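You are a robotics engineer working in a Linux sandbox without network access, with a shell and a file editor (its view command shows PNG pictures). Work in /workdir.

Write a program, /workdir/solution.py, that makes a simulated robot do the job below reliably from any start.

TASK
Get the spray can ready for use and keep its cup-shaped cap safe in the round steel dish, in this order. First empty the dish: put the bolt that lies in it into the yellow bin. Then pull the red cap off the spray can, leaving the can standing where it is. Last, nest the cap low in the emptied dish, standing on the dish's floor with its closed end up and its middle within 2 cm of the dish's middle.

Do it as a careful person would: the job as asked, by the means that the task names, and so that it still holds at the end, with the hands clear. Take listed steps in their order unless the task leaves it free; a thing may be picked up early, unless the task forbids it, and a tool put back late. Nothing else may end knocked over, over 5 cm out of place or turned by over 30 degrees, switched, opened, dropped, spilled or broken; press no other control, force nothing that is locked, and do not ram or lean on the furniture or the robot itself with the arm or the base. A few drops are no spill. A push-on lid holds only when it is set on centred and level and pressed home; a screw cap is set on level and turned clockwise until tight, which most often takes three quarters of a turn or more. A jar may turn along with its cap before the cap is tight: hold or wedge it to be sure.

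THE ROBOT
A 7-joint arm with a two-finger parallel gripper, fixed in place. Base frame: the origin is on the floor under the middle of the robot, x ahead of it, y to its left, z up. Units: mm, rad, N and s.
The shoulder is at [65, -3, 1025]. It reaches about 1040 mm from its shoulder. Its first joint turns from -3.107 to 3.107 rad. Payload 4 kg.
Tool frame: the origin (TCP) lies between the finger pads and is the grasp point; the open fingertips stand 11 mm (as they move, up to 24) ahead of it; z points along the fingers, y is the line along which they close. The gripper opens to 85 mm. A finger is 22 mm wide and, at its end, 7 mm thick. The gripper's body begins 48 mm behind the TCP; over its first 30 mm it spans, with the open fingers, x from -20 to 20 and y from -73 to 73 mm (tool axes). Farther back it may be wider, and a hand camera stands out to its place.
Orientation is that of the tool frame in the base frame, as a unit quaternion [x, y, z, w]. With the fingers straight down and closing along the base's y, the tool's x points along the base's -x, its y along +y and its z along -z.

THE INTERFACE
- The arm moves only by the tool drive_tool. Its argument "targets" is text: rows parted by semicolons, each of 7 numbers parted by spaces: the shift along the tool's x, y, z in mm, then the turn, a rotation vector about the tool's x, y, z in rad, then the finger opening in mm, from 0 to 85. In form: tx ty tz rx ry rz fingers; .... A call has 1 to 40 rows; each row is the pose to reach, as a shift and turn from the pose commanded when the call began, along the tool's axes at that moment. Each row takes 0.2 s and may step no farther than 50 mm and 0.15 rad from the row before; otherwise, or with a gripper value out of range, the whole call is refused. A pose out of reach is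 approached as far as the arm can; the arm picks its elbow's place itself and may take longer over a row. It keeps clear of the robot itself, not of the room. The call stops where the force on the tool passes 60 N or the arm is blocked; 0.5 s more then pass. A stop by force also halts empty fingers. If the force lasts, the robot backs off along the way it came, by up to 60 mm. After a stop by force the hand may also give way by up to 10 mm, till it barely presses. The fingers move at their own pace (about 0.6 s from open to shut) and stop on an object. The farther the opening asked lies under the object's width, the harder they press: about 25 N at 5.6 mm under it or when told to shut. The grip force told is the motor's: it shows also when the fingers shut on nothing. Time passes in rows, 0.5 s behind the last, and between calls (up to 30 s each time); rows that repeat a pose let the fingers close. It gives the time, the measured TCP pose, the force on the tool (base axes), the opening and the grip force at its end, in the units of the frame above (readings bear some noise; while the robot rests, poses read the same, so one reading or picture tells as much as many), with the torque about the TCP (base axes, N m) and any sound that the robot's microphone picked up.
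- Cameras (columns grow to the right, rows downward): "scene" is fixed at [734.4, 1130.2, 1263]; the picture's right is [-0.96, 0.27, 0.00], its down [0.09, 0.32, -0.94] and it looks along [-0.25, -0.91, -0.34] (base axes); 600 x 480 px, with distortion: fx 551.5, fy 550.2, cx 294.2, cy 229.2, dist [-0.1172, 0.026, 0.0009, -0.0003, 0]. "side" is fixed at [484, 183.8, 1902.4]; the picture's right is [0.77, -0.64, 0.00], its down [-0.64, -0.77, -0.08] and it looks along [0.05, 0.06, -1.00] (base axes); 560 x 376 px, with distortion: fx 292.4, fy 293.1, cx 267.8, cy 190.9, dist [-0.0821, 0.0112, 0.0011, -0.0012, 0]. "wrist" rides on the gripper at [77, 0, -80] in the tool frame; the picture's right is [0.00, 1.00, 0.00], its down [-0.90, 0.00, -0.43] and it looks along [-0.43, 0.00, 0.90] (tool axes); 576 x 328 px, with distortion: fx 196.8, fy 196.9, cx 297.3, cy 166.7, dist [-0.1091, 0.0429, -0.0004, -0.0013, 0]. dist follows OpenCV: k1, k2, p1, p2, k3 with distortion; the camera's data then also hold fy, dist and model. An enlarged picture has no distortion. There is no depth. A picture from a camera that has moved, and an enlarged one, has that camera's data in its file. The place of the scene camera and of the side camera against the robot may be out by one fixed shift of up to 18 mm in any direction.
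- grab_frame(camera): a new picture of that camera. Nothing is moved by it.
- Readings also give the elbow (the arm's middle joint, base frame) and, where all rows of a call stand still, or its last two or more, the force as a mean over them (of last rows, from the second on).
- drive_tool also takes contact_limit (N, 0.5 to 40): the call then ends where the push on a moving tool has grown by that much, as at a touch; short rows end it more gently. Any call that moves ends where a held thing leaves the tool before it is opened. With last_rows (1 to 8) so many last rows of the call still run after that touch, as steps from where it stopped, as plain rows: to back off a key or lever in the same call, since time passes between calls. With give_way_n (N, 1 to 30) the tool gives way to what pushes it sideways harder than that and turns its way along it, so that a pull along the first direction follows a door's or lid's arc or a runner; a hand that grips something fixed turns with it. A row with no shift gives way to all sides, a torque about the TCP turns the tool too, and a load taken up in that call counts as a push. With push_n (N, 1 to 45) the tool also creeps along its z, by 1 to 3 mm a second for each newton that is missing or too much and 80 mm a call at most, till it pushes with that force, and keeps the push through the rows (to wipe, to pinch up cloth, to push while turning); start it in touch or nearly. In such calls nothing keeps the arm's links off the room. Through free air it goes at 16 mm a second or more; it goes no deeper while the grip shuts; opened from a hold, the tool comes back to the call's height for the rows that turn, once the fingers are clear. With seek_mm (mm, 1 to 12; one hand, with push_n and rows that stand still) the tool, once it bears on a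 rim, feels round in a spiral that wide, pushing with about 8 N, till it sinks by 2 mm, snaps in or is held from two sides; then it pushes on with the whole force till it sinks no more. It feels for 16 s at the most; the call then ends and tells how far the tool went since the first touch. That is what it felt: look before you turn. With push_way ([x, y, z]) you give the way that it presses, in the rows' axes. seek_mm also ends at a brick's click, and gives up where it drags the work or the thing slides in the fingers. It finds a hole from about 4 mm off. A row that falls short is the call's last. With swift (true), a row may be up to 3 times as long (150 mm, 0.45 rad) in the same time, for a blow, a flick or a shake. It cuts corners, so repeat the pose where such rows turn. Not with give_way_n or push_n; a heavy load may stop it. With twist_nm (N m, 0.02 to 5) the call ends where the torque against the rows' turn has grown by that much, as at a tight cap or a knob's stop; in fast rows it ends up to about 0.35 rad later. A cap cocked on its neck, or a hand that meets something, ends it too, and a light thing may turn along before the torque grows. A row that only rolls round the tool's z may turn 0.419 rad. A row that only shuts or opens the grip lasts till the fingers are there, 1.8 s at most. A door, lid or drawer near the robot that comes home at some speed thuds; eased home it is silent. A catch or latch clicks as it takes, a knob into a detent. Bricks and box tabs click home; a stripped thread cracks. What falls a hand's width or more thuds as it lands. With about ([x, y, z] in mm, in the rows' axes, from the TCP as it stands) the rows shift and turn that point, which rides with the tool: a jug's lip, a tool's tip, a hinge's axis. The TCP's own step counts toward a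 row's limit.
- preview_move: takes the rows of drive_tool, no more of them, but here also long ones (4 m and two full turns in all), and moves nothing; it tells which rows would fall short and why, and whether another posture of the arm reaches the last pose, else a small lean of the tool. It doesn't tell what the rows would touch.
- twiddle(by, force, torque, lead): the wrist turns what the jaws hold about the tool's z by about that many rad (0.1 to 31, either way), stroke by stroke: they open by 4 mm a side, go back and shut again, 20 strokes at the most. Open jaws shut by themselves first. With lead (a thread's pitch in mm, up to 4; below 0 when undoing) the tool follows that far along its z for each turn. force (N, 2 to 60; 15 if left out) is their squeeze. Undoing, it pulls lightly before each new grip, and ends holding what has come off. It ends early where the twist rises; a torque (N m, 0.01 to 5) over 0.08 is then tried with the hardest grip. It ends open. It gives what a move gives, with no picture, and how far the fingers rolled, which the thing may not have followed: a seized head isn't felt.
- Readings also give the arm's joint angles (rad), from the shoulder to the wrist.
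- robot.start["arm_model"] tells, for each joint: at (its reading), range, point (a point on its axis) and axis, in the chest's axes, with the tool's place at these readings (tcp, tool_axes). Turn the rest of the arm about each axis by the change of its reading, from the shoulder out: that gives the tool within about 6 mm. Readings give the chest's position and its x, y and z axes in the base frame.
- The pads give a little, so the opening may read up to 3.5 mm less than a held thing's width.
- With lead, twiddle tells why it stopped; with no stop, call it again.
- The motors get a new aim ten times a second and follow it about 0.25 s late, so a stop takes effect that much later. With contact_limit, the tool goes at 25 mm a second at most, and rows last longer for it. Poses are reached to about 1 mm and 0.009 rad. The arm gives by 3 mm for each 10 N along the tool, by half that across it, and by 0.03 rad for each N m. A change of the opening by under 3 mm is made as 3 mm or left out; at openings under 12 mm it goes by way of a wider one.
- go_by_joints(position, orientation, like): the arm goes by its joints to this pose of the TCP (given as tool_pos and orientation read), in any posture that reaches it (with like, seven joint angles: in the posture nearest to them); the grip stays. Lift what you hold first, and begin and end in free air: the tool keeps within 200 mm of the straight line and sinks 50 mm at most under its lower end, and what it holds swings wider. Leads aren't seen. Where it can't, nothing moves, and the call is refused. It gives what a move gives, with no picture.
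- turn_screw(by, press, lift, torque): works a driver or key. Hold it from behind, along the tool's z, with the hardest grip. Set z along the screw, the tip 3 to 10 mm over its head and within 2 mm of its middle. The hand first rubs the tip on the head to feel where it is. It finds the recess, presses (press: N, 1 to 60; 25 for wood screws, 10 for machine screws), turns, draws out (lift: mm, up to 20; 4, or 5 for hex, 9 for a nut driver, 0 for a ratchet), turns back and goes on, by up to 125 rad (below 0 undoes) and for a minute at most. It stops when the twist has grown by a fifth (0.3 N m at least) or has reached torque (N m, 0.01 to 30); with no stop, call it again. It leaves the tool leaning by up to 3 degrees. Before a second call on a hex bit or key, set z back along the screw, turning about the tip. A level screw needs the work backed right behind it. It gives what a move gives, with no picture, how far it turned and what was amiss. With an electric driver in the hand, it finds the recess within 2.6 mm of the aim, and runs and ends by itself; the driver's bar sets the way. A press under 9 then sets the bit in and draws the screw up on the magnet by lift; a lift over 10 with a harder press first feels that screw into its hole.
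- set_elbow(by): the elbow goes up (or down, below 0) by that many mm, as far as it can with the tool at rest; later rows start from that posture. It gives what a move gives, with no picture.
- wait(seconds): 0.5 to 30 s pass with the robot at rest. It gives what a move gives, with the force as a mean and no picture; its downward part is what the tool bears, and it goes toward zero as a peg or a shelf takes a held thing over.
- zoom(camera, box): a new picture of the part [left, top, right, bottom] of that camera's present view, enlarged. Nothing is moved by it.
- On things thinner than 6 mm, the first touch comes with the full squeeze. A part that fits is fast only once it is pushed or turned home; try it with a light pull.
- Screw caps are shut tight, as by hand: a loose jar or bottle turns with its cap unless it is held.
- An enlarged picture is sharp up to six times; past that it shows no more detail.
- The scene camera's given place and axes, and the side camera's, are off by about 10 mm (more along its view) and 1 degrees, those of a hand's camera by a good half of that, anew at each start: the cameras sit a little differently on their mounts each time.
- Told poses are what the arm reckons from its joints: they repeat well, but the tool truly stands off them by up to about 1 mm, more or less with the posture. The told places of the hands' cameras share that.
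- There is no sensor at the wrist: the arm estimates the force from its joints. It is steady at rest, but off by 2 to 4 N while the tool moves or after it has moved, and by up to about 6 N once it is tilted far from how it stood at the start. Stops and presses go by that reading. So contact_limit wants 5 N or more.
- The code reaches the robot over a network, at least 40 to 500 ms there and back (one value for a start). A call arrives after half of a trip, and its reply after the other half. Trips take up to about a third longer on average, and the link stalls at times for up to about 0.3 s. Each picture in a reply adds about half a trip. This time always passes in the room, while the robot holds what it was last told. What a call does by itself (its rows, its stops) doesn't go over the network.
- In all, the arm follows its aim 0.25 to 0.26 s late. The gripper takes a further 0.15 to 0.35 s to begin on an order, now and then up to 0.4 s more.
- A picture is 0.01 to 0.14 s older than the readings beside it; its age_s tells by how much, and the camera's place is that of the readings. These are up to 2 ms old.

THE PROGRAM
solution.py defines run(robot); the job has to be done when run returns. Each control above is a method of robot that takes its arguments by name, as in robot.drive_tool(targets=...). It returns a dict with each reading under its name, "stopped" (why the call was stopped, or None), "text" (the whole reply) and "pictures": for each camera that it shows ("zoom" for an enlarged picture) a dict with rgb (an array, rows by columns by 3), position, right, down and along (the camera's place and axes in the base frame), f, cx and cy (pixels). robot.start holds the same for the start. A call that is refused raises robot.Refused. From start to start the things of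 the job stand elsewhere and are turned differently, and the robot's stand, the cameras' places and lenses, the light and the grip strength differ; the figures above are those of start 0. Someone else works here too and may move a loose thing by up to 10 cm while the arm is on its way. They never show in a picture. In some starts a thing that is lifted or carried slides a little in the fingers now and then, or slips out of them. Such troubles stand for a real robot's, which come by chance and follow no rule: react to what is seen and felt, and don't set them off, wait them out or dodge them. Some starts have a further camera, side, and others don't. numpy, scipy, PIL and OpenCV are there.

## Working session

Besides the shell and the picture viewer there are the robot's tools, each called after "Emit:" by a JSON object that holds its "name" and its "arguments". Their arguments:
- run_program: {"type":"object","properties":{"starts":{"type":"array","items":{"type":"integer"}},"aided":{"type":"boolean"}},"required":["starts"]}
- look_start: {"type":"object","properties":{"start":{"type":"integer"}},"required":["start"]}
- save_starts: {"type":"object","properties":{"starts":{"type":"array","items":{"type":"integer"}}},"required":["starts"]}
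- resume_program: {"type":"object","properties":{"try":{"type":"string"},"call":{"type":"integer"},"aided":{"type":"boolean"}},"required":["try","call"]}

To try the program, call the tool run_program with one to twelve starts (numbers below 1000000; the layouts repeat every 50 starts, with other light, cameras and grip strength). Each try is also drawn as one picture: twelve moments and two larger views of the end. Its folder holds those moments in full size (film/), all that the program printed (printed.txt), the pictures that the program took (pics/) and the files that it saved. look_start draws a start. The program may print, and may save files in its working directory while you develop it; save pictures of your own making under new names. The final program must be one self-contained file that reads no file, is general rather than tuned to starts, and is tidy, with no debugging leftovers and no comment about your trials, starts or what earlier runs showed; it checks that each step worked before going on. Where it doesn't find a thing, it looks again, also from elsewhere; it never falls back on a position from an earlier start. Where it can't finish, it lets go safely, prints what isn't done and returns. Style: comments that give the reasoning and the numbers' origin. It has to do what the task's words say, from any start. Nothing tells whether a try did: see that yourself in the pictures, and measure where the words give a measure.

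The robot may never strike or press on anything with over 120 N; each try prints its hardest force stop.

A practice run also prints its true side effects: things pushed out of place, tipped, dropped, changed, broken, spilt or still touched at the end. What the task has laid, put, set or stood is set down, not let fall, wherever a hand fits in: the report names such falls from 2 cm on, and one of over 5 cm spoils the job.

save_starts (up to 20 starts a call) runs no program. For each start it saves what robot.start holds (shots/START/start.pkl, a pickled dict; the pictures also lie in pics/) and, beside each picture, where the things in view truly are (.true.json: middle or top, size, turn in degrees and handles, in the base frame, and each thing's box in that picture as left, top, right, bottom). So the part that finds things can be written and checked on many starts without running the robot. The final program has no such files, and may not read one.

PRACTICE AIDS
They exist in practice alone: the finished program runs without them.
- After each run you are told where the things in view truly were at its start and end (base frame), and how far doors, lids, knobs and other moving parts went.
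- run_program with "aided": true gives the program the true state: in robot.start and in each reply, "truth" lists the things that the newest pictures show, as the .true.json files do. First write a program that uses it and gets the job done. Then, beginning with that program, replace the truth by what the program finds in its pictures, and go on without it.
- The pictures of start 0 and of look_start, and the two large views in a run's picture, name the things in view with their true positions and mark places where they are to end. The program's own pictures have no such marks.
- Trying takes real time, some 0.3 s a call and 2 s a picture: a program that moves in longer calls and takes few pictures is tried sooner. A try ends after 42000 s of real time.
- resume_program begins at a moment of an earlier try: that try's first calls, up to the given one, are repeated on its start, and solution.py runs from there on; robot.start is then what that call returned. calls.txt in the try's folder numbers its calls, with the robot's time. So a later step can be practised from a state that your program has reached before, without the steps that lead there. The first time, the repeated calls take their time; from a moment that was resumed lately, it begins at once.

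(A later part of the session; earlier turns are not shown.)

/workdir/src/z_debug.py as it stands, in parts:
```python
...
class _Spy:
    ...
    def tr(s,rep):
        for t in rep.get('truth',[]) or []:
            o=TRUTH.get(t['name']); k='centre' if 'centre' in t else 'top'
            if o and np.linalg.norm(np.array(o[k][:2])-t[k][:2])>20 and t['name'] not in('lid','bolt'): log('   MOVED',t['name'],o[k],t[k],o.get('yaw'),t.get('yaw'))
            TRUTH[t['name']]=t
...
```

Emit:
{"name": "run_program", "arguments": {"starts": [2,3,4,5,6,7,8,9,10,11,12,13], "aided": true}}

```text
start 2: the program ran to its end; ended at 117 s after 99 calls; force stops 0; side effects: none; picture: runs/038_start2/film.png
truly, at the start (base frame, mm): bolt middle [585.0, 200.0, 803.0], turned -90.0 degrees; parts bin middle [621.0, -24.0, 842.0], turned -179.0 degrees; penetrating oil can middle [604.0, 631.0, 861.0], turned -163.0 degrees; lid middle [604.0, 631.0, 933.0], turned -163.0 degrees; parts dish top [585.0, 200.0, 794.0], turned -90.0 degrees
truly, at the end (base frame, mm): bolt middle [621.0, -43.0, 793.0], turned -90.0 degrees; parts bin middle [621.0, -24.0, 843.0], turned -179.0 degrees; penetrating oil can middle [602.0, 634.0, 861.0], turned -162.0 degrees; lid middle [796.0, 588.0, 803.0], turned -173.0 degrees; parts dish top [585.0, 200.0, 794.0], turned -90.0 degrees; steel parts dish middle [585.0, 200.0, 801.0], turned -90.0 degrees
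cap dropped

start 3: the program ran to its end; ended at 112 s after 95 calls; force stops 0; side effects: none; picture: runs/038_start3/film.png
truly, at the start (base frame, mm): bolt middle [535.0, 150.0, 803.0], turned -90.0 degrees; parts bin middle [500.0, -91.0, 842.0], turned 98.0 degrees; penetrating oil can middle [511.0, 511.0, 861.0], turned 131.0 degrees; lid middle [511.0, 511.0, 933.0], turned 131.0 degrees; parts dish top [535.0, 150.0, 794.0], turned -90.0 degrees; steel parts dish middle [535.0, 150.0, 801.0], turned -90.0 degrees
truly, at the end (base frame, mm): bolt middle [480.0, -93.0, 793.0], turned -173.0 degrees; parts bin middle [500.0, -91.0, 843.0], turned 98.0 degrees; penetrating oil can middle [506.0, 518.0, 861.0], turned 130.0 degrees; lid middle [539.0, 151.0, 817.0], turned 150.0 degrees; parts dish top [535.0, 150.0, 794.0], turned -90.0 degrees; steel parts dish middle [535.0, 150.0, 801.0], turned -90.0 degrees

start 4: the program ran to its end; ended at 139 s after 120 calls; force stops 0; side effects: none; picture: runs/038_start4/film.png
truly, at the start (base frame, mm): bolt middle [585.0, 200.0, 803.0], turned -90.0 degrees; parts bin middle [567.0, -165.0, 842.0], turned 30.0 degrees; penetrating oil can middle [613.0, 336.0, 861.0], turned 2.0 degrees; lid middle [613.0, 336.0, 933.0], turned 2.0 degrees; parts dish top [585.0, 200.0, 794.0], turned -90.0 degrees
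truly, at the end (base frame, mm): bolt middle [557.0, -148.0, 793.0], turned -61.0 degrees; parts bin middle [567.0, -165.0, 843.0], turned 30.0 degrees; penetrating oil can middle [614.0, 330.0, 861.0], turned 4.0 degrees; lid middle [588.0, 200.0, 817.0], turned -12.0 degrees; parts dish top [585.0, 200.0, 794.0], turned -90.0 degrees; steel parts dish middle [585.0, 200.0, 801.0], turned -90.0 degrees

start 5: the program ran to its end; ended at 162 s after 95 calls; force stops 0; side effects: none; picture: runs/038_start5/film.png
truly, at the start (base frame, mm): bolt middle [485.0, 200.0, 803.0], turned -90.0 degrees; parts bin middle [450.0, -66.0, 842.0], turned -141.0 degrees; penetrating oil can middle [426.0, 566.0, 861.0], turned -36.0 degrees; lid middle [426.0, 566.0, 933.0], turned -36.0 degrees; parts dish top [485.0, 200.0, 794.0], turned -90.0 degrees
truly, at the end (base frame, mm): bolt middle [462.0, -82.0, 793.0], turned -52.0 degrees; parts bin middle [450.0, -66.0, 843.0], turned -141.0 degrees; penetrating oil can middle [421.0, 570.0, 861.0], turned -37.0 degrees; lid middle [481.0, 201.0, 817.0], turned -91.0 degrees; parts dish top [485.0, 200.0, 794.0], turned -90.0 degrees; steel parts dish middle [485.0, 200.0, 801.0], turned -90.0 degrees

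start 6: the program ran to its end; ended at 123 s after 94 calls; force stops 0; side effects: none; picture: runs/038_start6/film.png
truly, at the start (base frame, mm): bolt middle [585.0, 200.0, 803.0], turned -90.0 degrees; parts bin middle [556.0, -214.0, 842.0], turned -13.0 degrees; penetrating oil can middle [670.0, 552.0, 861.0], turned 108.0 degrees; lid middle [670.0, 552.0, 933.0], turned 108.0 degrees; parts dish top [585.0, 200.0, 794.0], turned -90.0 degrees; steel parts dish middle [585.0, 200.0, 801.0], turned -90.0 degrees
truly, at the end (base frame, mm): bolt middle [549.0, -234.0, 793.0], turned -104.0 degrees; parts bin middle [556.0, -214.0, 843.0], turned -13.0 degrees; penetrating oil can middle [671.0, 557.0, 861.0], turned 97.0 degrees; lid middle [591.0, 206.0, 817.0], turned 98.0 degrees; parts dish top [585.0, 200.0, 794.0], turned -90.0 degrees; steel parts dish middle [585.0, 200.0, 801.0], turned -90.0 degrees

start 7: the program ran to its end; ended at 141 s after 94 calls; force stops 0; side effects: none; picture: runs/038_start7/film.png
truly, at the start (base frame, mm): bolt middle [535.0, 250.0, 803.0], turned -90.0 degrees; parts bin middle [517.0, -150.0, 842.0], turned -121.0 degrees; penetrating oil can middle [483.0, 561.0, 861.0], turned 154.0 degrees; lid middle [483.0, 561.0, 933.0], turned 154.0 degrees; parts dish top [535.0, 250.0, 794.0], turned -90.0 degrees; steel parts dish middle [535.0, 250.0, 801.0], turned -90.0 degrees
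truly, at the end (base frame, mm): bolt middle [501.0, -140.0, 793.0], turned 148.0 degrees; parts bin middle [517.0, -150.0, 843.0], turned -121.0 degrees; penetrating oil can middle [480.0, 565.0, 861.0], turned 153.0 degrees; lid middle [535.0, 249.0, 817.0], turned 165.0 degrees; parts dish top [535.0, 250.0, 794.0], turned -90.0 degrees; steel parts dish middle [535.0, 250.0, 801.0], turned -90.0 degrees

start 8: the program ran to its end; ended at 138 s after 118 calls; force stops 1, the hardest at 86 N; side effects: empty bin is still touched; picture: runs/038_start8/film.png
truly, at the start (base frame, mm): bolt middle [535.0, 150.0, 803.0], turned -90.0 degrees; parts bin middle [490.0, -258.0, 842.0], turned 88.0 degrees; penetrating oil can middle [435.0, 371.0, 861.0], turned 149.0 degrees; lid middle [435.0, 371.0, 933.0], turned 149.0 degrees; parts dish top [535.0, 150.0, 794.0], turned -90.0 degrees
truly, at the end (base frame, mm): bolt middle [470.0, -152.0, 785.0], turned 153.0 degrees; parts bin middle [490.0, -260.0, 843.0], turned 88.0 degrees; penetrating oil can middle [435.0, 371.0, 861.0], turned 149.0 degrees; lid middle [435.0, 371.0, 933.0], turned 149.0 degrees; parts dish top [540.0, 149.0, 794.0], turned -95.0 degrees; steel parts dish middle [540.0, 149.0, 801.0], turned -95.0 degrees; reflector bag middle [733.0, -364.0, 811.0], turned -90.0 degrees; spoke key middle [600.0, -550.0, 784.0], turned -80.0 degrees
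Not done: the hand met something on its way

start 9: the program ran to its end; ended at 150 s after 94 calls; force stops 0; side effects: none; picture: runs/038_start9/film.png
truly, at the start (base frame, mm): bolt middle [535.0, 150.0, 803.0], turned -90.0 degrees; parts bin middle [493.0, -266.0, 842.0], turned -17.0 degrees; penetrating oil can middle [483.0, 449.0, 861.0], turned -56.0 degrees; lid middle [483.0, 449.0, 933.0], turned -56.0 degrees; parts dish top [535.0, 150.0, 794.0], turned -90.0 degrees; steel parts dish middle [535.0, 150.0, 801.0], turned -90.0 degrees
truly, at the end (base frame, mm): bolt middle [488.0, -286.0, 793.0], turned -108.0 degrees; parts bin middle [493.0, -266.0, 843.0], turned -17.0 degrees; penetrating oil can middle [482.0, 451.0, 861.0], turned -55.0 degrees; lid middle [539.0, 152.0, 817.0], turned -23.0 degrees; parts dish top [535.0, 150.0, 794.0], turned -90.0 degrees; steel parts dish middle [535.0, 150.0, 801.0], turned -90.0 degrees

start 10: the program ran to its end; ended at 122 s after 95 calls; force stops 0; side effects: none; picture: runs/038_start10/film.png
truly, at the start (base frame, mm): bolt middle [535.0, 200.0, 803.0], turned -90.0 degrees; parts bin middle [522.0, -173.0, 842.0], turned -145.0 degrees; penetrating oil can middle [529.0, 543.0, 861.0], turned -2.0 degrees; lid middle [529.0, 543.0, 933.0], turned -2.0 degrees; parts dish top [535.0, 200.0, 794.0], turned -90.0 degrees; steel parts dish middle [535.0, 200.0, 801.0], turned -90.0 degrees
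truly, at the end (base frame, mm): bolt middle [534.0, -191.0, 793.0], turned -56.0 degrees; parts bin middle [522.0, -173.0, 843.0], turned -145.0 degrees; penetrating oil can middle [531.0, 549.0, 861.0], turned -12.0 degrees; lid middle [537.0, 202.0, 817.0], turned 8.0 degrees; parts dish top [535.0, 200.0, 794.0], turned -90.0 degrees; steel parts dish middle [535.0, 200.0, 801.0], turned -90.0 degrees

start 11: the program ran to its end; ended at 158 s after 111 calls; force stops 0; side effects: none; picture: runs/038_start11/film.png
truly, at the start (base frame, mm): bolt middle [535.0, 250.0, 803.0], turned -90.0 degrees; parts bin middle [573.0, -44.0, 842.0], turned -5.0 degrees; penetrating oil can middle [548.0, 414.0, 861.0], turned 30.0 degrees; lid middle [548.0, 414.0, 933.0], turned 30.0 degrees; parts dish top [535.0, 250.0, 794.0], turned -90.0 degrees
truly, at the end (base frame, mm): bolt middle [570.0, -63.0, 793.0], turned -96.0 degrees; parts bin middle [573.0, -44.0, 843.0], turned -5.0 degrees; penetrating oil can middle [544.0, 424.0, 861.0], turned 30.0 degrees; lid middle [538.0, 249.0, 817.0], turned 28.0 degrees; parts dish top [535.0, 250.0, 794.0], turned -90.0 degrees; steel parts dish middle [535.0, 250.0, 801.0], turned -90.0 degrees

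start 12: the program ran to its end; ended at 110 s after 94 calls; force stops 0; side effects: none; picture: runs/038_start12/film.png
truly, at the start (base frame, mm): bolt middle [485.0, 200.0, 803.0], turned -90.0 degrees; parts bin middle [478.0, -120.0, 842.0], turned 89.0 degrees; penetrating oil can middle [480.0, 498.0, 861.0], turned -9.0 degrees; lid middle [480.0, 498.0, 933.0], turned -9.0 degrees; parts dish top [485.0, 200.0, 794.0], turned -90.0 degrees; steel parts dish middle [485.0, 200.0, 801.0], turned -90.0 degrees
truly, at the end (base frame, mm): bolt middle [459.0, -119.0, 793.0], turned 178.0 degrees; parts bin middle [478.0, -120.0, 843.0], turned 89.0 degrees; penetrating oil can middle [479.0, 500.0, 861.0], turned -10.0 degrees; lid middle [486.0, 203.0, 817.0], turned 25.0 degrees; parts dish top [485.0, 200.0, 794.0], turned -90.0 degrees; steel parts dish middle [485.0, 200.0, 801.0], turned -90.0 degrees

start 13: the program ran to its end; ended at 148 s after 96 calls; force stops 0; side effects: none; picture: runs/038_start13/film.png
truly, at the start (base frame, mm): bolt middle [535.0, 200.0, 803.0], turned -90.0 degrees; parts bin middle [557.0, -228.0, 842.0], turned -162.0 degrees; penetrating oil can middle [626.0, 531.0, 861.0], turned -45.0 degrees; lid middle [626.0, 531.0, 933.0], turned -45.0 degrees; parts dish top [535.0, 200.0, 794.0], turned -90.0 degrees
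truly, at the end (base frame, mm): bolt middle [554.0, -314.0, 790.0], turned -129.0 degrees; parts bin middle [556.0, -228.0, 843.0], turned -162.0 degrees; penetrating oil can middle [624.0, 534.0, 861.0], turned -44.0 degrees; lid middle [663.0, 455.0, 805.0], turned -67.0 degrees; parts dish top [535.0, 200.0, 794.0], turned -90.0 degrees; steel parts dish middle [535.0, 200.0, 801.0], turned -90.0 degrees
cap dropped
```

```bash
cd /workdir && cat > dev/ev.sh <<'E'
#!/bin/bash
# short event list per run
for d in runs/$1_start*; do echo "== $d"; grep -h -E "MOVED|REFUSED|heard|left the|Trace|Error" $d/out.txt | sed -E 's/ j \[[^]]*\]//; s/ F \[[^]]*\]//; s/ +/ /g; s/STOP stopped in row/S/' | cut -c1-${2:-170}; done
E
chmod +x dev/ev.sh; dev/ev.sh 038; echo; tail -8 runs/038_start8/out.txt | sed -E 's/ +/ /g' | cut -c1-220
```

```text
== runs/038_start10
62 81s shift/press_and_roll [525.9 541.3 925. ] o 65.5 19.9 l [530, 543, 935]/3 c [529, 544, 861]/0 heard: pop 
65 86s shift/press_and_roll [526.8 540.9 926.1] o 64.7 9.2 l [534, 545, 936]/6 c [532, 548, 861]/1 S 3: the held thing left the tool; the commande
66 87s shift/press_and_roll [524.7 542.5 924.4] o 65.5 10.4 l [532, 547, 935]/5 c [531, 549, 861]/0 S 3: the held thing left the tool; the commande
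== runs/038_start11
78 113s shift/press_and_roll [543.2 414.6 923.6] o 65.5 7.9 l [547, 415, 935]/3 c [547, 417, 861]/0 heard: pop S 1: the held thing left the tool; the commande
== runs/038_start12
62 73s shift/press_and_roll [477.1 497.1 925.2] o 66.5 19.6 l [480, 499, 933]/2 c [480, 500, 861]/0 heard: pop 
== runs/038_start13
 MOVED black wrapped seat post [904.0, -457.0, 798.0] [890.0, -482.0, 798.0] -90.0 -90.0
 MOVED black wrapped seat post [890.0, -482.0, 798.0] [904.0, -457.0, 798.0] -90.0 -90.0
 MOVED black wrapped seat post [904.0, -457.0, 798.0] [890.0, -482.0, 798.0] -90.0 -90.0
 MOVED black wrapped seat post [890.0, -482.0, 798.0] [904.0, -457.0, 798.0] -90.0 -90.0
 MOVED black wrapped seat post [904.0, -457.0, 798.0] [890.0, -482.0, 798.0] -90.0 -90.0
 MOVED black wrapped seat post [890.0, -482.0, 798.0] [904.0, -457.0, 798.0] -90.0 -90.0
 MOVED black wrapped seat post [904.0, -457.0, 798.0] [890.0, -482.0, 798.0] -90.0 -90.0
 MOVED black wrapped seat post [890.0, -482.0, 798.0] [904.0, -457.0, 798.0] -90.0 -90.0
 MOVED black wrapped seat post [904.0, -457.0, 798.0] [890.0, -482.0, 798.0] -90.0 -90.0
 MOVED black wrapped seat post [890.0, -482.0, 798.0] [904.0, -457.0, 798.0] -90.0 -90.0
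 MOVED black wrapped seat post [904.0, -457.0, 798.0] [890.0, -482.0, 798.0] -90.0 -90.0
 MOVED black wrapped seat post [890.0, -482.0, 798.0] [904.0, -457.0, 798.0] -90.0 -90.0
 MOVED black wrapped seat post [904.0, -457.0, 798.0] [890.0, -482.0, 798.0] -90.0 -90.0
53 78s touch_down/lay_bolt_in_bin [ 562.5 -246.3 877.8] o 0.0 24.4 b [554, -314, 790]/120 S 6: the held thing left the tool; the commande
 MOVED black wrapped seat post [890.0, -482.0, 798.0] [904.0, -457.0, 798.0] -90.0 -90.0
 MOVED black wrapped seat post [904.0, -457.0, 798.0] [890.0, -482.0, 798.0] -90.0 -90.0
 MOVED black wrapped seat post [890.0, -482.0, 798.0] [904.0, -457.0, 798.0] -90.0 -90.0
 MOVED black wrapped seat post [904.0, -457.0, 798.0] [890.0, -482.0, 798.0] -90.0 -90.0
76 115s shift/press_and_roll [622.7 529.8 924.9] o 66.4 17.6 l [626, 533, 933]/1 c [625, 533, 861]/0 heard: pop 
90 138s carry/nest_cap [ 571.9 338.8 1023.5] o 0.0 22.7 l [663, 455, 805]/175 c [624, 534, 861]/0 heard: thud S 8: the held thing left the tool; the commande
== runs/038_start2
 MOVED tiny yellow leaf [785.0, 715.0, 781.0] [821.0, 695.0, 781.0] -90.0 -90.0
 MOVED spoke nipple [609.0, 871.0, 786.0] [573.0, 893.0, 786.0] 176.0 -26.0
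 MOVED tiny yellow leaf [821.0, 695.0, 781.0] [785.0, 715.0, 781.0] -90.0 -90.0
 MOVED tiny yellow leaf [785.0, 715.0, 781.0] [821.0, 695.0, 781.0] -90.0 -90.0
 MOVED spoke nipple [579.0, 902.0, 786.0] [609.0, 871.0, 786.0] -157.0 176.0
 MOVED spoke nipple [609.0, 871.0, 786.0] [573.0, 893.0, 786.0] 176.0 -26.0
 MOVED tiny yellow leaf [821.0, 695.0, 781.0] [785.0, 715.0, 781.0] -90.0 -90.0
 MOVED tiny yellow leaf [785.0, 715.0, 781.0] [821.0, 695.0, 781.0] -90.0 -90.0
 MOVED spoke nipple [579.0, 902.0, 786.0] [609.0, 871.0, 786.0] -157.0 176.0
 MOVED spoke nipple [609.0, 871.0, 786.0] [573.0, 893.0, 786.0] 176.0 -26.0
 MOVED tiny yellow leaf [821.0, 695.0, 781.0] [785.0, 715.0, 781.0] -90.0 -90.0
 MOVED tiny yellow leaf [785.0, 715.0, 781.0] [821.0, 695.0, 781.0] -90.0 -90.0
 MOVED spoke nipple [573.0, 893.0, 786.0] [609.0, 871.0, 786.0] -26.0 176.0
 MOVED spoke nipple [609.0, 871.0, 786.0] [573.0, 893.0, 786.0] 176.0 -26.0
 MOVED tiny yellow leaf [821.0, 695.0, 781.0] [785.0, 715.0, 781.0] -90.0 -90.0
 MOVED spoke nipple [573.0, 893.0, 786.0] [609.0, 871.0, 786.0] -26.0 176.0
 MOVED spoke nipple [609.0, 871.0, 786.0] [573.0, 893.0, 786.0] 176.0 -26.0
 MOVED spoke nipple [573.0, 893.0, 786.0] [609.0, 871.0, 786.0] -26.0 176.0
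 MOVED spoke nipple [609.0, 871.0, 786.0] [573.0, 893.0, 786.0] 176.0 -26.0
 MOVED spoke nipple [573.0, 893.0, 786.0] [609.0, 871.0, 786.0] -26.0 176.0
 MOVED spoke nipple [609.0, 871.0, 786.0] [573.0, 893.0, 786.0] 176.0 -26.0
 MOVED spoke nipple [573.0, 893.0, 786.0] [609.0, 871.0, 786.0] -26.0 176.0
 MOVED spoke nipple [609.0, 871.0, 786.0] [573.0, 893.0, 786.0] 176.0 -26.0
 MOVED spoke nipple [573.0, 893.0, 786.0] [609.0, 871.0, 786.0] -26.0 176.0
 MOVED spoke nipple [609.0, 871.0, 786.0] [573.0, 893.0, 786.0] 176.0 -26.0
 MOVED spoke nipple [573.0, 893.0, 786.0] [609.0, 871.0, 786.0] -26.0 176.0
 MOVED spoke nipple [609.0, 871.0, 786.0] [573.0, 893.0, 786.0] 176.0 -26.0
 MOVED spoke nipple [573.0, 893.0, 786.0] [609.0, 871.0, 786.0] -26.0 176.0
 MOVED spoke nipple [609.0, 871.0, 786.0] [573.0, 893.0, 786.0] 176.0 -26.0
79 92s shift/press_and_roll [601.8 629.2 924. ] o 65.6 20.3 l [603, 633, 933]/1 c [603, 633, 861]/0 heard: pop 
 MOVED spoke nipple [573.0, 893.0, 786.0] [609.0, 871.0, 786.0] -26.0 176.0
 MOVED spoke nipple [609.0, 871.0, 786.0] [573.0, 893.0, 786.0] 176.0 -26.0
 MOVED spoke nipple [573.0, 893.0, 786.0] [609.0, 871.0, 786.0] -26.0 176.0
 MOVED spoke nipple [609.0, 871.0, 786.0] [573.0, 893.0, 786.0] 176.0 -26.0
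 MOVED spoke nipple [573.0, 893.0, 786.0] [609.0, 871.0, 786.0] -26.0 176.0
 MOVED spoke nipple [609.0, 871.0, 786.0] [573.0, 893.0, 786.0] 176.0 -26.0
 MOVED spoke nipple [573.0, 893.0, 786.0] [609.0, 871.0, 786.0] -26.0 176.0
 MOVED spoke nipple [609.0, 871.0, 786.0] [573.0, 893.0, 786.0] 176.0 -26.0
 MOVED spoke nipple [573.0, 893.0, 786.0] [609.0, 871.0, 786.0] -26.0 176.0
 MOVED spoke nipple [609.0, 871.0, 786.0] [573.0, 893.0, 786.0] 176.0 -26.0
 MOVED spoke nipple [573.0, 893.0, 786.0] [609.0, 871.0, 786.0] -26.0 176.0
 MOVED spoke nipple [609.0, 871.0, 786.0] [573.0, 893.0, 786.0] 176.0 -26.0
 MOVED spoke nipple [573.0, 893.0, 786.0] [609.0, 871.0, 786.0] -26.0 176.0
 MOVED spoke nipple [609.0, 871.0, 786.0] [573.0, 893.0, 786.0] 176.0 -26.0
 MOVED spoke nipple [573.0, 893.0, 786.0] [609.0, 871.0, 786.0] -26.0 176.0
 MOVED spoke nipple [609.0, 871.0, 786.0] [573.0, 893.0, 786.0] 176.0 -26.0
 MOVED spoke nipple [573.0, 893.0, 786.0] [609.0, 871.0, 786.0] -26.0 176.0
 MOVED spoke nipple [609.0, 871.0, 786.0] [573.0, 893.0, 786.0] 176.0 -26.0
 MOVED spoke nipple [573.0, 893.0, 786.0] [609.0, 871.0, 786.0] -26.0 176.0
 MOVED spoke nipple [609.0, 871.0, 786.0] [573.0, 893.0, 786.0] 176.0 -26.0
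 MOVED spoke nipple [573.0, 893.0, 786.0] [609.0, 871.0, 786.0] -26.0 176.0
 MOVED spoke nipple [609.0, 871.0, 786.0] [573.0, 893.0, 786.0] 176.0 -26.0
 MOVED spoke nipple [573.0, 893.0, 786.0] [609.0, 871.0, 786.0] -26.0 176.0
 MOVED spoke nipple [609.0, 871.0, 786.0] [573.0, 893.0, 786.0] 176.0 -26.0
 MOVED spoke nipple [573.0, 893.0, 786.0] [609.0, 871.0, 786.0] -26.0 176.0
 MOVED spoke nipple [609.0, 871.0, 786.0] [573.0, 893.0, 786.0] 176.0 -26.0
93 109s carry/nest_cap [ 593.6 460.7 1024.1] o 14.4 0.0 l [797, 592, 809]/4 c [602, 634, 861]/0 heard: thud S 7: the held thing left the tool; the commande
== runs/038_start3
63 74s shift/press_and_roll [508.7 508.5 923.8] o 65.5 21.2 l [512, 510, 935]/3 c [511, 512, 861]/0 heard: pop 
== runs/038_start4
65 79s shift/press_and_roll [609. 337. 922.1] o 67.3 9.5 l [612, 338, 933]/1 c [612, 339, 861]/0 S 3: the held thing left the tool; the commande
88 103s shift/press_and_roll [609.8 332.4 924.4] o 65.9 6.4 l [614, 334, 936]/5 c [615, 331, 861]/1 heard: pop 
== runs/038_start5
63 107s shift/press_and_roll [423.9 563.8 923.5] o 66.0 19.7 l [427, 565, 933]/1 c [426, 566, 861]/1 heard: pop 
== runs/038_start6
 MOVED spoke nipple [609.0, 871.0, 786.0] [632.0, 886.0, 786.0] 176.0 -138.0
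 MOVED spoke nipple [621.0, 897.0, 786.0] [573.0, 893.0, 786.0] -34.0 -26.0
 MOVED spoke nipple [573.0, 893.0, 786.0] [596.0, 900.0, 786.0] -26.0 62.0
 MOVED spoke nipple [579.0, 902.0, 786.0] [613.0, 909.0, 786.0] -157.0 174.0
 MOVED spoke nipple [613.0, 909.0, 786.0] [609.0, 871.0, 786.0] 174.0 176.0
 MOVED spoke nipple [609.0, 871.0, 786.0] [632.0, 886.0, 786.0] 176.0 -138.0
 MOVED spoke nipple [621.0, 897.0, 786.0] [573.0, 893.0, 786.0] -34.0 -26.0
 MOVED spoke nipple [573.0, 893.0, 786.0] [596.0, 900.0, 786.0] -26.0 62.0
 MOVED spoke nipple [579.0, 902.0, 786.0] [613.0, 909.0, 786.0] -157.0 174.0
 MOVED spoke nipple [613.0, 909.0, 786.0] [609.0, 871.0, 786.0] 174.0 176.0
 MOVED spoke nipple [609.0, 871.0, 786.0] [632.0, 886.0, 786.0] 176.0 -138.0
 MOVED spoke nipple [621.0, 897.0, 786.0] [573.0, 893.0, 786.0] -34.0 -26.0
 MOVED spoke nipple [573.0, 893.0, 786.0] [596.0, 900.0, 786.0] -26.0 62.0
 MOVED spoke nipple [579.0, 902.0, 786.0] [613.0, 909.0, 786.0] -157.0 174.0
 MOVED spoke nipple [613.0, 909.0, 786.0] [609.0, 871.0, 786.0] 174.0 176.0
 MOVED spoke nipple [609.0, 871.0, 786.0] [632.0, 886.0, 786.0] 176.0 -138.0
 MOVED spoke nipple [621.0, 897.0, 786.0] [573.0, 893.0, 786.0] -34.0 -26.0
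 MOVED spoke nipple [573.0, 893.0, 786.0] [596.0, 900.0, 786.0] -26.0 62.0
 MOVED spoke nipple [579.0, 902.0, 786.0] [613.0, 909.0, 786.0] -157.0 174.0
 MOVED spoke nipple [613.0, 909.0, 786.0] [609.0, 871.0, 786.0] 174.0 176.0
 MOVED spoke nipple [609.0, 871.0, 786.0] [632.0, 886.0, 786.0] 176.0 -138.0
 MOVED spoke nipple [621.0, 897.0, 786.0] [573.0, 893.0, 786.0] -34.0 -26.0
 MOVED spoke nipple [573.0, 893.0, 786.0] [596.0, 900.0, 786.0] -26.0 62.0
 MOVED spoke nipple [579.0, 902.0, 786.0] [613.0, 909.0, 786.0] -157.0 174.0
 MOVED spoke nipple [613.0, 909.0, 786.0] [609.0, 871.0, 786.0] 174.0 176.0
 MOVED spoke nipple [609.0, 871.0, 786.0] [632.0, 886.0, 786.0] 176.0 -138.0
 MOVED spoke nipple [621.0, 897.0, 786.0] [573.0, 893.0, 786.0] -34.0 -26.0
 MOVED spoke nipple [573.0, 893.0, 786.0] [596.0, 900.0, 786.0] -26.0 62.0
 MOVED spoke nipple [579.0, 902.0, 786.0] [613.0, 909.0, 786.0] -157.0 174.0
62 83s shift/press_and_roll [667.8 550. 925.3] o 66.3 16.3 l [671, 552, 933]/1 c [670, 553, 861]/0 heard: pop 
 MOVED spoke nipple [613.0, 909.0, 786.0] [609.0, 871.0, 786.0] 174.0 176.0
 MOVED spoke nipple [609.0, 871.0, 786.0] [632.0, 886.0, 786.0] 176.0 -138.0
 MOVED spoke nipple [621.0, 897.0, 786.0] [573.0, 893.0, 786.0] -34.0 -26.0
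 MOVED spoke nipple [573.0, 893.0, 786.0] [596.0, 900.0, 786.0] -26.0 62.0
 MOVED spoke nipple [579.0, 902.0, 786.0] [613.0, 909.0, 786.0] -157.0 174.0
 MOVED spoke nipple [613.0, 909.0, 786.0] [609.0, 871.0, 786.0] 174.0 176.0
 MOVED spoke nipple [609.0, 871.0, 786.0] [632.0, 886.0, 786.0] 176.0 -138.0
 MOVED spoke nipple [621.0, 897.0, 786.0] [573.0, 893.0, 786.0] -34.0 -26.0
 MOVED spoke nipple [573.0, 893.0, 786.0] [596.0, 900.0, 786.0] -26.0 62.0
 MOVED spoke nipple [579.0, 902.0, 786.0] [613.0, 909.0, 786.0] -157.0 174.0
 MOVED spoke nipple [613.0, 909.0, 786.0] [609.0, 871.0, 786.0] 174.0 176.0
 MOVED spoke nipple [609.0, 871.0, 786.0] [632.0, 886.0, 786.0] 176.0 -138.0
 MOVED spoke nipple [621.0, 897.0, 786.0] [573.0, 893.0, 786.0] -34.0 -26.0
 MOVED spoke nipple [573.0, 893.0, 786.0] [596.0, 900.0, 786.0] -26.0 62.0
 MOVED spoke nipple [579.0, 902.0, 786.0] [613.0, 909.0, 786.0] -157.0 174.0
 MOVED spoke nipple [613.0, 909.0, 786.0] [609.0, 871.0, 786.0] 174.0 176.0
 MOVED spoke nipple [609.0, 871.0, 786.0] [632.0, 886.0, 786.0] 176.0 -138.0
 MOVED spoke nipple [621.0, 897.0, 786.0] [573.0, 893.0, 786.0] -34.0 -26.0
 MOVED spoke nipple [573.0, 893.0, 786.0] [596.0, 900.0, 786.0] -26.0 62.0
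 MOVED spoke nipple [579.0, 902.0, 786.0] [613.0, 909.0, 786.0] -157.0 174.0
 MOVED spoke nipple [613.0, 909.0, 786.0] [609.0, 871.0, 786.0] 174.0 176.0
 MOVED spoke nipple [609.0, 871.0, 786.0] [632.0, 886.0, 786.0] 176.0 -138.0
 MOVED spoke nipple [621.0, 897.0, 786.0] [573.0, 893.0, 786.0] -34.0 -26.0
 MOVED spoke nipple [573.0, 893.0, 786.0] [596.0, 900.0, 786.0] -26.0 62.0
 MOVED spoke nipple [579.0, 902.0, 786.0] [613.0, 909.0, 786.0] -157.0 174.0
 MOVED spoke nipple [613.0, 909.0, 786.0] [609.0, 871.0, 786.0] 174.0 176.0
 MOVED spoke nipple [609.0, 871.0, 786.0] [632.0, 886.0, 786.0] 176.0 -138.0
 MOVED spoke nipple [621.0, 897.0, 786.0] [573.0, 893.0, 786.0] -34.0 -26.0
 MOVED spoke nipple [573.0, 893.0, 786.0] [596.0, 900.0, 786.0] -26.0 62.0
 MOVED spoke nipple [579.0, 902.0, 786.0] [613.0, 909.0, 786.0] -157.0 174.0
 MOVED spoke nipple [613.0, 909.0, 786.0] [609.0, 871.0, 786.0] 174.0 176.0
 MOVED spoke nipple [609.0, 871.0, 786.0] [632.0, 886.0, 786.0] 176.0 -138.0
 MOVED spoke nipple [621.0, 897.0, 786.0] [573.0, 893.0, 786.0] -34.0 -26.0
 MOVED spoke nipple [573.0, 893.0, 786.0] [596.0, 900.0, 786.0] -26.0 62.0
 MOVED spoke nipple [579.0, 902.0, 786.0] [613.0, 909.0, 786.0] -157.0 174.0
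 MOVED spoke nipple [613.0, 909.0, 786.0] [609.0, 871.0, 786.0] 174.0 176.0
 MOVED spoke nipple [609.0, 871.0, 786.0] [632.0, 886.0, 786.0] 176.0 -138.0
 MOVED spoke nipple [621.0, 897.0, 786.0] [573.0, 893.0, 786.0] -34.0 -26.0
 MOVED spoke nipple [573.0, 893.0, 786.0] [596.0, 900.0, 786.0] -26.0 62.0
 MOVED spoke nipple [579.0, 902.0, 786.0] [613.0, 909.0, 786.0] -157.0 174.0
 MOVED spoke nipple [613.0, 909.0, 786.0] [609.0, 871.0, 786.0] 174.0 176.0
 MOVED spoke nipple [609.0, 871.0, 786.0] [632.0, 886.0, 786.0] 176.0 -138.0
 MOVED spoke nipple [621.0, 897.0, 786.0] [573.0, 893.0, 786.0] -34.0 -26.0
 MOVED spoke nipple [573.0, 893.0, 786.0] [596.0, 900.0, 786.0] -26.0 62.0
 MOVED spoke nipple [579.0, 902.0, 786.0] [613.0, 909.0, 786.0] -157.0 174.0
 MOVED spoke nipple [613.0, 909.0, 786.0] [609.0, 871.0, 786.0] 174.0 176.0
 MOVED spoke nipple [609.0, 871.0, 786.0] [632.0, 886.0, 786.0] 176.0 -138.0
 MOVED spoke nipple [621.0, 897.0, 786.0] [573.0, 893.0, 786.0] -34.0 -26.0
 MOVED spoke nipple [573.0, 893.0, 786.0] [596.0, 900.0, 786.0] -26.0 62.0
 MOVED spoke nipple [579.0, 902.0, 786.0] [613.0, 909.0, 786.0] -157.0 174.0
 MOVED spoke nipple [613.0, 909.0, 786.0] [609.0, 871.0, 786.0] 174.0 176.0
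 MOVED spoke nipple [609.0, 871.0, 786.0] [632.0, 886.0, 786.0] 176.0 -138.0
 MOVED spoke nipple [621.0, 897.0, 786.0] [573.0, 893.0, 786.0] -34.0 -26.0
 MOVED spoke nipple [573.0, 893.0, 786.0] [596.0, 900.0, 786.0] -26.0 62.0
 MOVED spoke nipple [579.0, 902.0, 786.0] [613.0, 909.0, 786.0] -157.0 174.0
 MOVED spoke nipple [613.0, 909.0, 786.0] [609.0, 871.0, 786.0] 174.0 176.0
 MOVED spoke nipple [609.0, 871.0, 786.0] [632.0, 886.0, 786.0] 176.0 -138.0
 MOVED spoke nipple [621.0, 897.0, 786.0] [573.0, 893.0, 786.0] -34.0 -26.0
 MOVED spoke nipple [573.0, 893.0, 786.0] [596.0, 900.0, 786.0] -26.0 62.0
 MOVED spoke nipple [579.0, 902.0, 786.0] [613.0, 909.0, 786.0] -157.0 174.0
 MOVED spoke nipple [613.0, 909.0, 786.0] [609.0, 871.0, 786.0] 174.0 176.0
 MOVED spoke nipple [609.0, 871.0, 786.0] [632.0, 886.0, 786.0] 176.0 -138.0
 MOVED spoke nipple [621.0, 897.0, 786.0] [573.0, 893.0, 786.0] -34.0 -26.0
 MOVED spoke nipple [573.0, 893.0, 786.0] [596.0, 900.0, 786.0] -26.0 62.0
 MOVED spoke nipple [579.0, 902.0, 786.0] [613.0, 909.0, 786.0] -157.0 174.0
== runs/038_start7
62 95s shift/press_and_roll [480.2 559.2 924.8] o 66.0 17.9 l [483, 562, 933]/1 c [482, 562, 861]/0 heard: pop 
== runs/038_start8
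30 39s carry/lay_bolt_in_bin [535.2 150.4 937.8] o 0.0 25.5 b [532, 137, 803]/0 S 4: the held thing left the tool; the commande
54 67s empty_dish [532.7 137.8 869.9] o 0.0 25.6 b [553, 126, 802]/60 S 1: the held thing left the tool; the commande
76 93s lay_bolt_in_bin/empty_dish [554.2 125.4 869.6] o 0.0 25.2 b [566, 124, 802]/60 S 3: the held thing left the tool; the commande
101 123s carry/lay_bolt_in_bin [ 498.5 -148.6 959.5] o 0.0 25.6 b [467, -152, 792]/170 heard: thud S 11: the held thing left the tool; the command
== runs/038_start9
62 102s shift/press_and_roll [480.6 447.4 924.1] o 65.5 17.3 l [484, 449, 935]/4 c [483, 450, 861]/0 heard: pop 

104 126s rise/stand_over [ 497.9 -148.1 1041.6] F [ 0.1 -1.2 0.9] o 0.0 25.8 j [-0.2 0.4 0.2 1.4 -0.1 1.4 0.7] b [470, -152, 785]/172 
105 129s swing/stand_over [ 416.9 -120.3 1049.7] F [ 1. -0.6 1.8] o 0.0 25.4 j [-0.2 -0. 0.1 1.9 0. 0.9 0. ] b [470, -152, 785]/172 
106 130s swing/stand_over [ 417. -120.4 1049.6] F [ 0.9 -0.7 1.6] o 0.0 25.9 j [-0.2 -0. 0.1 1.9 0. 0.9 -0. ] b [470, -152, 785]/172 
110 133s swing/pick_bolt [ 470. -151.8 1041.3] F [-0.8 -0.6 0.9] o 0.0 25.7 j [-0.3 0.3 0. 1.5 -0. 1.3 -0.1] b [470, -152, 785]/172 
111 134s swing/pick_bolt [ 470.4 -152.1 1041.3] F [-0.9 -0.9 0.6] o 34.0 0.1 j [-0.3 0.3 0. 1.5 -0. 1.3 -0.1] b [470, -152, 785]/172 
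112 135s pick_bolt/empty_dish [ 470. -152.5 969.8] F [ 0.2 -0.1 0.4] o 34.0 0.1 j [-0.3 0.4 0. 1.6 -0. 1.1 -0.1] b [470, -152, 785]/172 
115 137s pick_bolt/empty_dish [ 469.9 -151.9 889.8] F [ 0.4 -1.6 1.3] o 34.0 0.1 j [-0.4 0.5 0. 1.8 -0. 0.9 -0.1] b [470, -152, 785]/172 
118 138s pick_bolt/empty_dish [ 473.3 -151.4 887.1] F [-0.2 -1.2 3. ] o 34.0 0.1 j [-0.3 0.5 0. 1.8 0. 0.8 -0.2] b [470, -152, 785]/172 STOP stopped in row 2: the force on the tool passed its limit at 
```

```bash
cd /workdir && sed -i "s/and t\['name'\] not in('lid','bolt')/and t['name'] in('parts bin','parts dish','penetrating oil can')/" src/z_debug.py && cat > dev/lg.sh <<'E'
#!/bin/bash
# lg.sh run from to
grep -v MOVED runs/$1/out.txt | awk -v a=$2 -v b=$3 '$1>=a && $1<=b' | sed -E 's/ j \[[^]]*\]//; s/ +/ /g; s/STOP stopped in row/S/; s/\[ /[/g' | cut -c1-${4:-165} | head -60
E
cat > dev/ev.sh <<'E'
#!/bin/bash
for d in runs/$1_start*; do grep -h -E "MOVED (parts|pene)|REFUSED|thud|snap|left the|Trace|Error|NOTE" $d/out.txt | grep -v press_and_roll | sed -E 's/ j \[[^]]*\]//; s/ F \[[^]]*\]//; s/ +/ /g; s/STOP stopped in row/S/' | cut -c1-${2:-140} | head -8 | sed "s|^|${d#runs/*_start}: |"; done | head -60
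E
chmod +x dev/*.sh; dev/lg.sh 038_start8 26 31;  dev/lg.sh 038_start8 49 54; dev/lg.sh 038_start8 73 77;  dev/lg.sh 038_start8 96 102; echo; dev/lg.sh 038_start2 26 32; dev/lg.sh 038_start2 88 96; echo; dev/lg.sh 038_start13 26 32;  dev/lg.sh 038_start13 44 54; dev/lg.sh 038_start13 86 92
```

```text
26 34s touch_down/pick_bolt [536.1 150.2 816.5] F [-0.1 -0.6 1.5] o 33.6 0.0 b [535, 150, 803]/0 S 7: the force on the tool changed by as much a
27 35s pick_bolt/empty_dish [535.5 149.9 818.7] F [-0.6 -0.2 1.2] o 33.6 0.0 b [535, 150, 803]/0 
28 37s fingers/pick_bolt [535.6 150. 818.7] F [-0.5 -0.2 1.2] o 9.7 31.2 b [536, 150, 803]/1 
29 38s lay_bolt_in_bin/empty_dish [535.5 150.1 869.2] F [0.6 -0.1 -0.2] o 9.7 31.5 b [536, 150, 853]/1 
30 39s carry/lay_bolt_in_bin [535.2 150.4 937.8] F [-0.3 -0.2 1. ] o 0.0 25.5 b [532, 137, 803]/0 S 4: the held thing left the tool; the commande
31 40s carry/lay_bolt_in_bin [535.2 150.4 937.8] F [0.1 0.3 0.4] o 0.0 25.9 b [532, 137, 803]/0 
49 60s pick_bolt/empty_dish [532.6 137.4 844.4] F [-0.1 0.5 0.3] o 34.0 0.0 b [532, 137, 803]/0 
50 62s touch_down/pick_bolt [533.1 137.4 816.8] F [0. -0.9 2.2] o 34.0 0.0 b [532, 137, 803]/0 S 7: the force on the tool changed by as much a
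51 63s pick_bolt/empty_dish [532.4 137.2 818.7] F [-0.1 -1.3 1. ] o 34.0 0.0 b [532, 137, 803]/0 
52 65s fingers/pick_bolt [532.5 137.2 818.9] F [0.2 -1.3 1.1] o 9.7 31.1 b [533, 137, 803]/0 
53 66s lay_bolt_in_bin/empty_dish [532.9 137.6 869.1] F [0.6 0.8 1.4] o 0.0 2.7 b [545, 131, 811]/41 
54 67s empty_dish [532.7 137.8 869.9] F [0.1 0.7 1.6] o 0.0 25.6 b [553, 126, 802]/60 S 1: the held thing left the tool; the commande
73 89s touch_down/pick_bolt [554.1 125.1 816.3] F [-0.1 0.3 2.7] o 34.0 0.7 b [553, 126, 802]/60 S 7: the force on the tool changed by as much a
74 90s pick_bolt/empty_dish [554.1 125.1 818.8] F [0. 0.9 1.5] o 34.0 0.0 b [553, 126, 802]/60 
75 92s fingers/pick_bolt [554.1 125.1 818.7] F [0. 0.9 1.5] o 9.7 31.9 b [557, 126, 802]/63 
76 93s lay_bolt_in_bin/empty_dish [554.2 125.4 869.6] F [0.1 -0.8 0. ] o 0.0 25.2 b [566, 124, 802]/60 S 3: the held thing left the tool; the commande
77 94s lay_bolt_in_bin/empty_dish [554.2 125.4 869.5] F [0.1 -0.8 0. ] o 0.0 25.7 b [566, 124, 802]/60 
96 115s touch_down/pick_bolt [564.4 124.7 820. ] F [-1.3 1.8 2.6] o 33.6 0.0 b [568, 122, 802]/61 S 7: the force on the tool changed by as much a
97 116s pick_bolt/empty_dish [565.2 124.4 821.8] F [-0.7 0.9 0.9] o 33.6 0.2 b [569, 121, 802]/60 
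98 118s fingers/pick_bolt [565.7 123.9 822.3] F [0.2 0.4 1. ] o 9.9 32.2 b [567, 123, 803]/51 
99 119s lay_bolt_in_bin/empty_dish [565. 124.1 868.5] F [-0.1 -0.5 0.7] o 9.9 31.7 b [567, 123, 849]/51 
100 120s carry/lay_bolt_in_bin [565.6 123.5 959.8] F [-0.6 -1.2 -0.8] o 9.9 31.9 b [567, 122, 941]/51 
101 123s carry/lay_bolt_in_bin [498.5 -148.6 959.5] F [-0.3 0.3 0.4] o 0.0 25.6 b [467, -152, 792]/170 heard: thud S 11: the held thing left the tool; the command
102 124s carry/lay_bolt_in_bin [498.5 -148.7 959.6] F [-0.6 0.2 0.5] o 0.0 25.7 b [470, -152, 785]/172 

26 33s swing/stand_over [504.5 168.2 1049.8] F [0.2 -1.1 0.5] o 33.6 0.0 b [555, 198, 803]/0 
27 34s swing/stand_over [504.6 169.5 1050.2] F [0.2 -1. 0.7] o 33.6 0.0 b [555, 198, 803]/0 
31 38s swing/pick_bolt [554.6 197.9 1041.2] F [0. -0.2 -0.7] o 33.6 0.0 b [555, 198, 803]/0 
32 39s swing/pick_bolt [555.8 198.2 1040.8] F [0.8 0.3 -0.5] o 33.6 0.1 b [555, 198, 803]/0 
88 102s lift_cap/uncap [600.1 632.4 937.7] F [1.1 -1.3 1.4] o 85.1 0.1 l [602, 634, 934]/0 c [601, 634, 861]/0 
89 104s fingers/lift_cap [600.3 632.3 938.5] F [0.6 -2.1 2.2] o 65.6 38.5 l [601, 635, 934]/0 c [601, 634, 861]/0 
90 105s lift_cap/uncap [600.1 632.7 949.9] F [0.6 -1.4 0.1] o 65.6 38.7 l [600, 635, 945]/0 c [602, 634, 861]/0 
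91 106s lift_cap/uncap [600.2 632.3 984.1] F [1.2 -0.6 -0.5] o 65.6 39.1 l [600, 635, 980]/0 c [602, 634, 861]/0 
92 108s carry/nest_cap [599.8 632.5 1023.9] F [0.4 -1.2 -0.7] o 65.6 38.3 l [600, 635, 1020]/0 c [602, 634, 861]/0 
93 109s carry/nest_cap [593.6 460.7 1024.1] F [0.9 -0.4 -0.1] o 14.4 0.0 l [797, 592, 809]/4 c [602, 634, 861]/0 heard: thud S 7: the held thing left the tool; the c
94 111s carry/nest_cap [594. 460.4 1023.9] F [0.6 -0.9 0.3] o 0.0 30.5 l [796, 588, 803]/0 c [602, 634, 861]/0 
95 113s fingers [593.2 460.4 1023.9] F [1.2 -0.2 -0.2] o 85.1 0.1 l [796, 588, 803]/0 c [602, 634, 861]/0 
96 114s rise/stand_over [593.2 460.6 1040.4] F [1. -0.7 0.7] o 85.1 0.1 l [796, 588, 803]/0 c [602, 634, 861]/0 

26 43s swing/stand_over [454.6 165.7 1049.6] F [1.1 -0.6 1. ] o 33.6 0.1 b [507, 189, 803]/0 
27 44s swing/stand_over [454.6 166.1 1048.3] F [1.9 -0.5 0.6] o 33.6 0.0 b [507, 189, 803]/0 
31 50s swing/pick_bolt [506.7 188.9 1041.4] F [-1.1 -0.9 0.3] o 33.6 0.2 b [507, 189, 803]/0 
32 51s swing/pick_bolt [507.6 189.1 1040.3] F [0. -1.8 0.9] o 33.6 0.0 b [507, 189, 803]/0 
44 64s fingers/pick_bolt [507.3 188.6 819.3] F [0.9 -0.7 -1.1] o 9.6 29.9 b [507, 189, 803]/0 
45 66s lay_bolt_in_bin/empty_dish [507.6 188.4 868.7] F [-0.4 -0.5 -1.2] o 9.6 30.0 b [507, 189, 852]/0 
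46 68s carry/lay_bolt_in_bin [507.3 189.1 960.1] F [0.8 0. -1.8] o 9.6 29.5 b [507, 189, 944]/0 
47 72s carry/lay_bolt_in_bin [562.4 -246.1 961.7] F [-0.7 0. 0.2] o 9.6 29.9 b [562, -246, 945]/4 
48 73s lay_bolt_in_bin/empty_dish [562.4 -246.5 951.5] F [0. -0.5 0.5] o 9.6 29.6 b [562, -247, 935]/4 
50 74s lay_bolt_in_bin/empty_dish [562.2 -247. 922.5] F [0.1 -0.6 -0.6] o 9.6 29.6 b [562, -247, 906]/4 
52 76s lay_bolt_in_bin/empty_dish [562.5 -246.7 902.5] F [-1.2 -0.2 -0.3] o 9.6 29.6 b [562, -247, 886]/4 
53 78s touch_down/lay_bolt_in_bin [562.5 -246.3 877.8] F [0.5 -1.9 1. ] o 0.0 24.4 b [554, -314, 790]/120 S 6: the held thing left the tool; the commande
54 79s touch_down/lay_bolt_in_bin [562.5 -246.3 877.8] F [0.4 -2. 1.1] o 0.0 24.1 b [554, -314, 790]/120 
86 131s fingers/lift_cap [621.8 532.1 938.5] F [1.4 -1.7 -0.1] o 65.6 29.6 l [624, 534, 934]/0 c [624, 534, 861]/0 
87 132s lift_cap/uncap [621.3 532.9 950.1] F [1.3 -1.7 -0.3] o 65.6 30.2 l [624, 535, 946]/0 c [624, 534, 861]/0 
88 134s lift_cap/uncap [621.1 532.4 984.2] F [1.3 -2.2 -1.4] o 65.6 29.7 l [624, 535, 980]/0 c [624, 534, 861]/0 
89 135s carry/nest_cap [621.4 532.2 1024.6] F [0.7 -2.1 -0.9] o 65.6 29.7 l [624, 534, 1020]/0 c [624, 534, 861]/0 
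90 138s carry/nest_cap [571.9 338.8 1023.5] F [1.4 -0.8 0.7] o 0.0 22.7 l [663, 455, 805]/175 c [624, 534, 861]/0 heard: thud S 8: the held thing left the tool; the 
91 140s carry/nest_cap [571.9 339. 1023.5] F [1.2 -0.9 0.8] o 0.0 22.8 l [663, 455, 805]/175 c [624, 534, 861]/0 
92 142s fingers [571.9 339.1 1023.5] F [1.2 -0.9 0.8] o 85.2 0.0 l [663, 455, 805]/175 c [624, 534, 861]/0 
```

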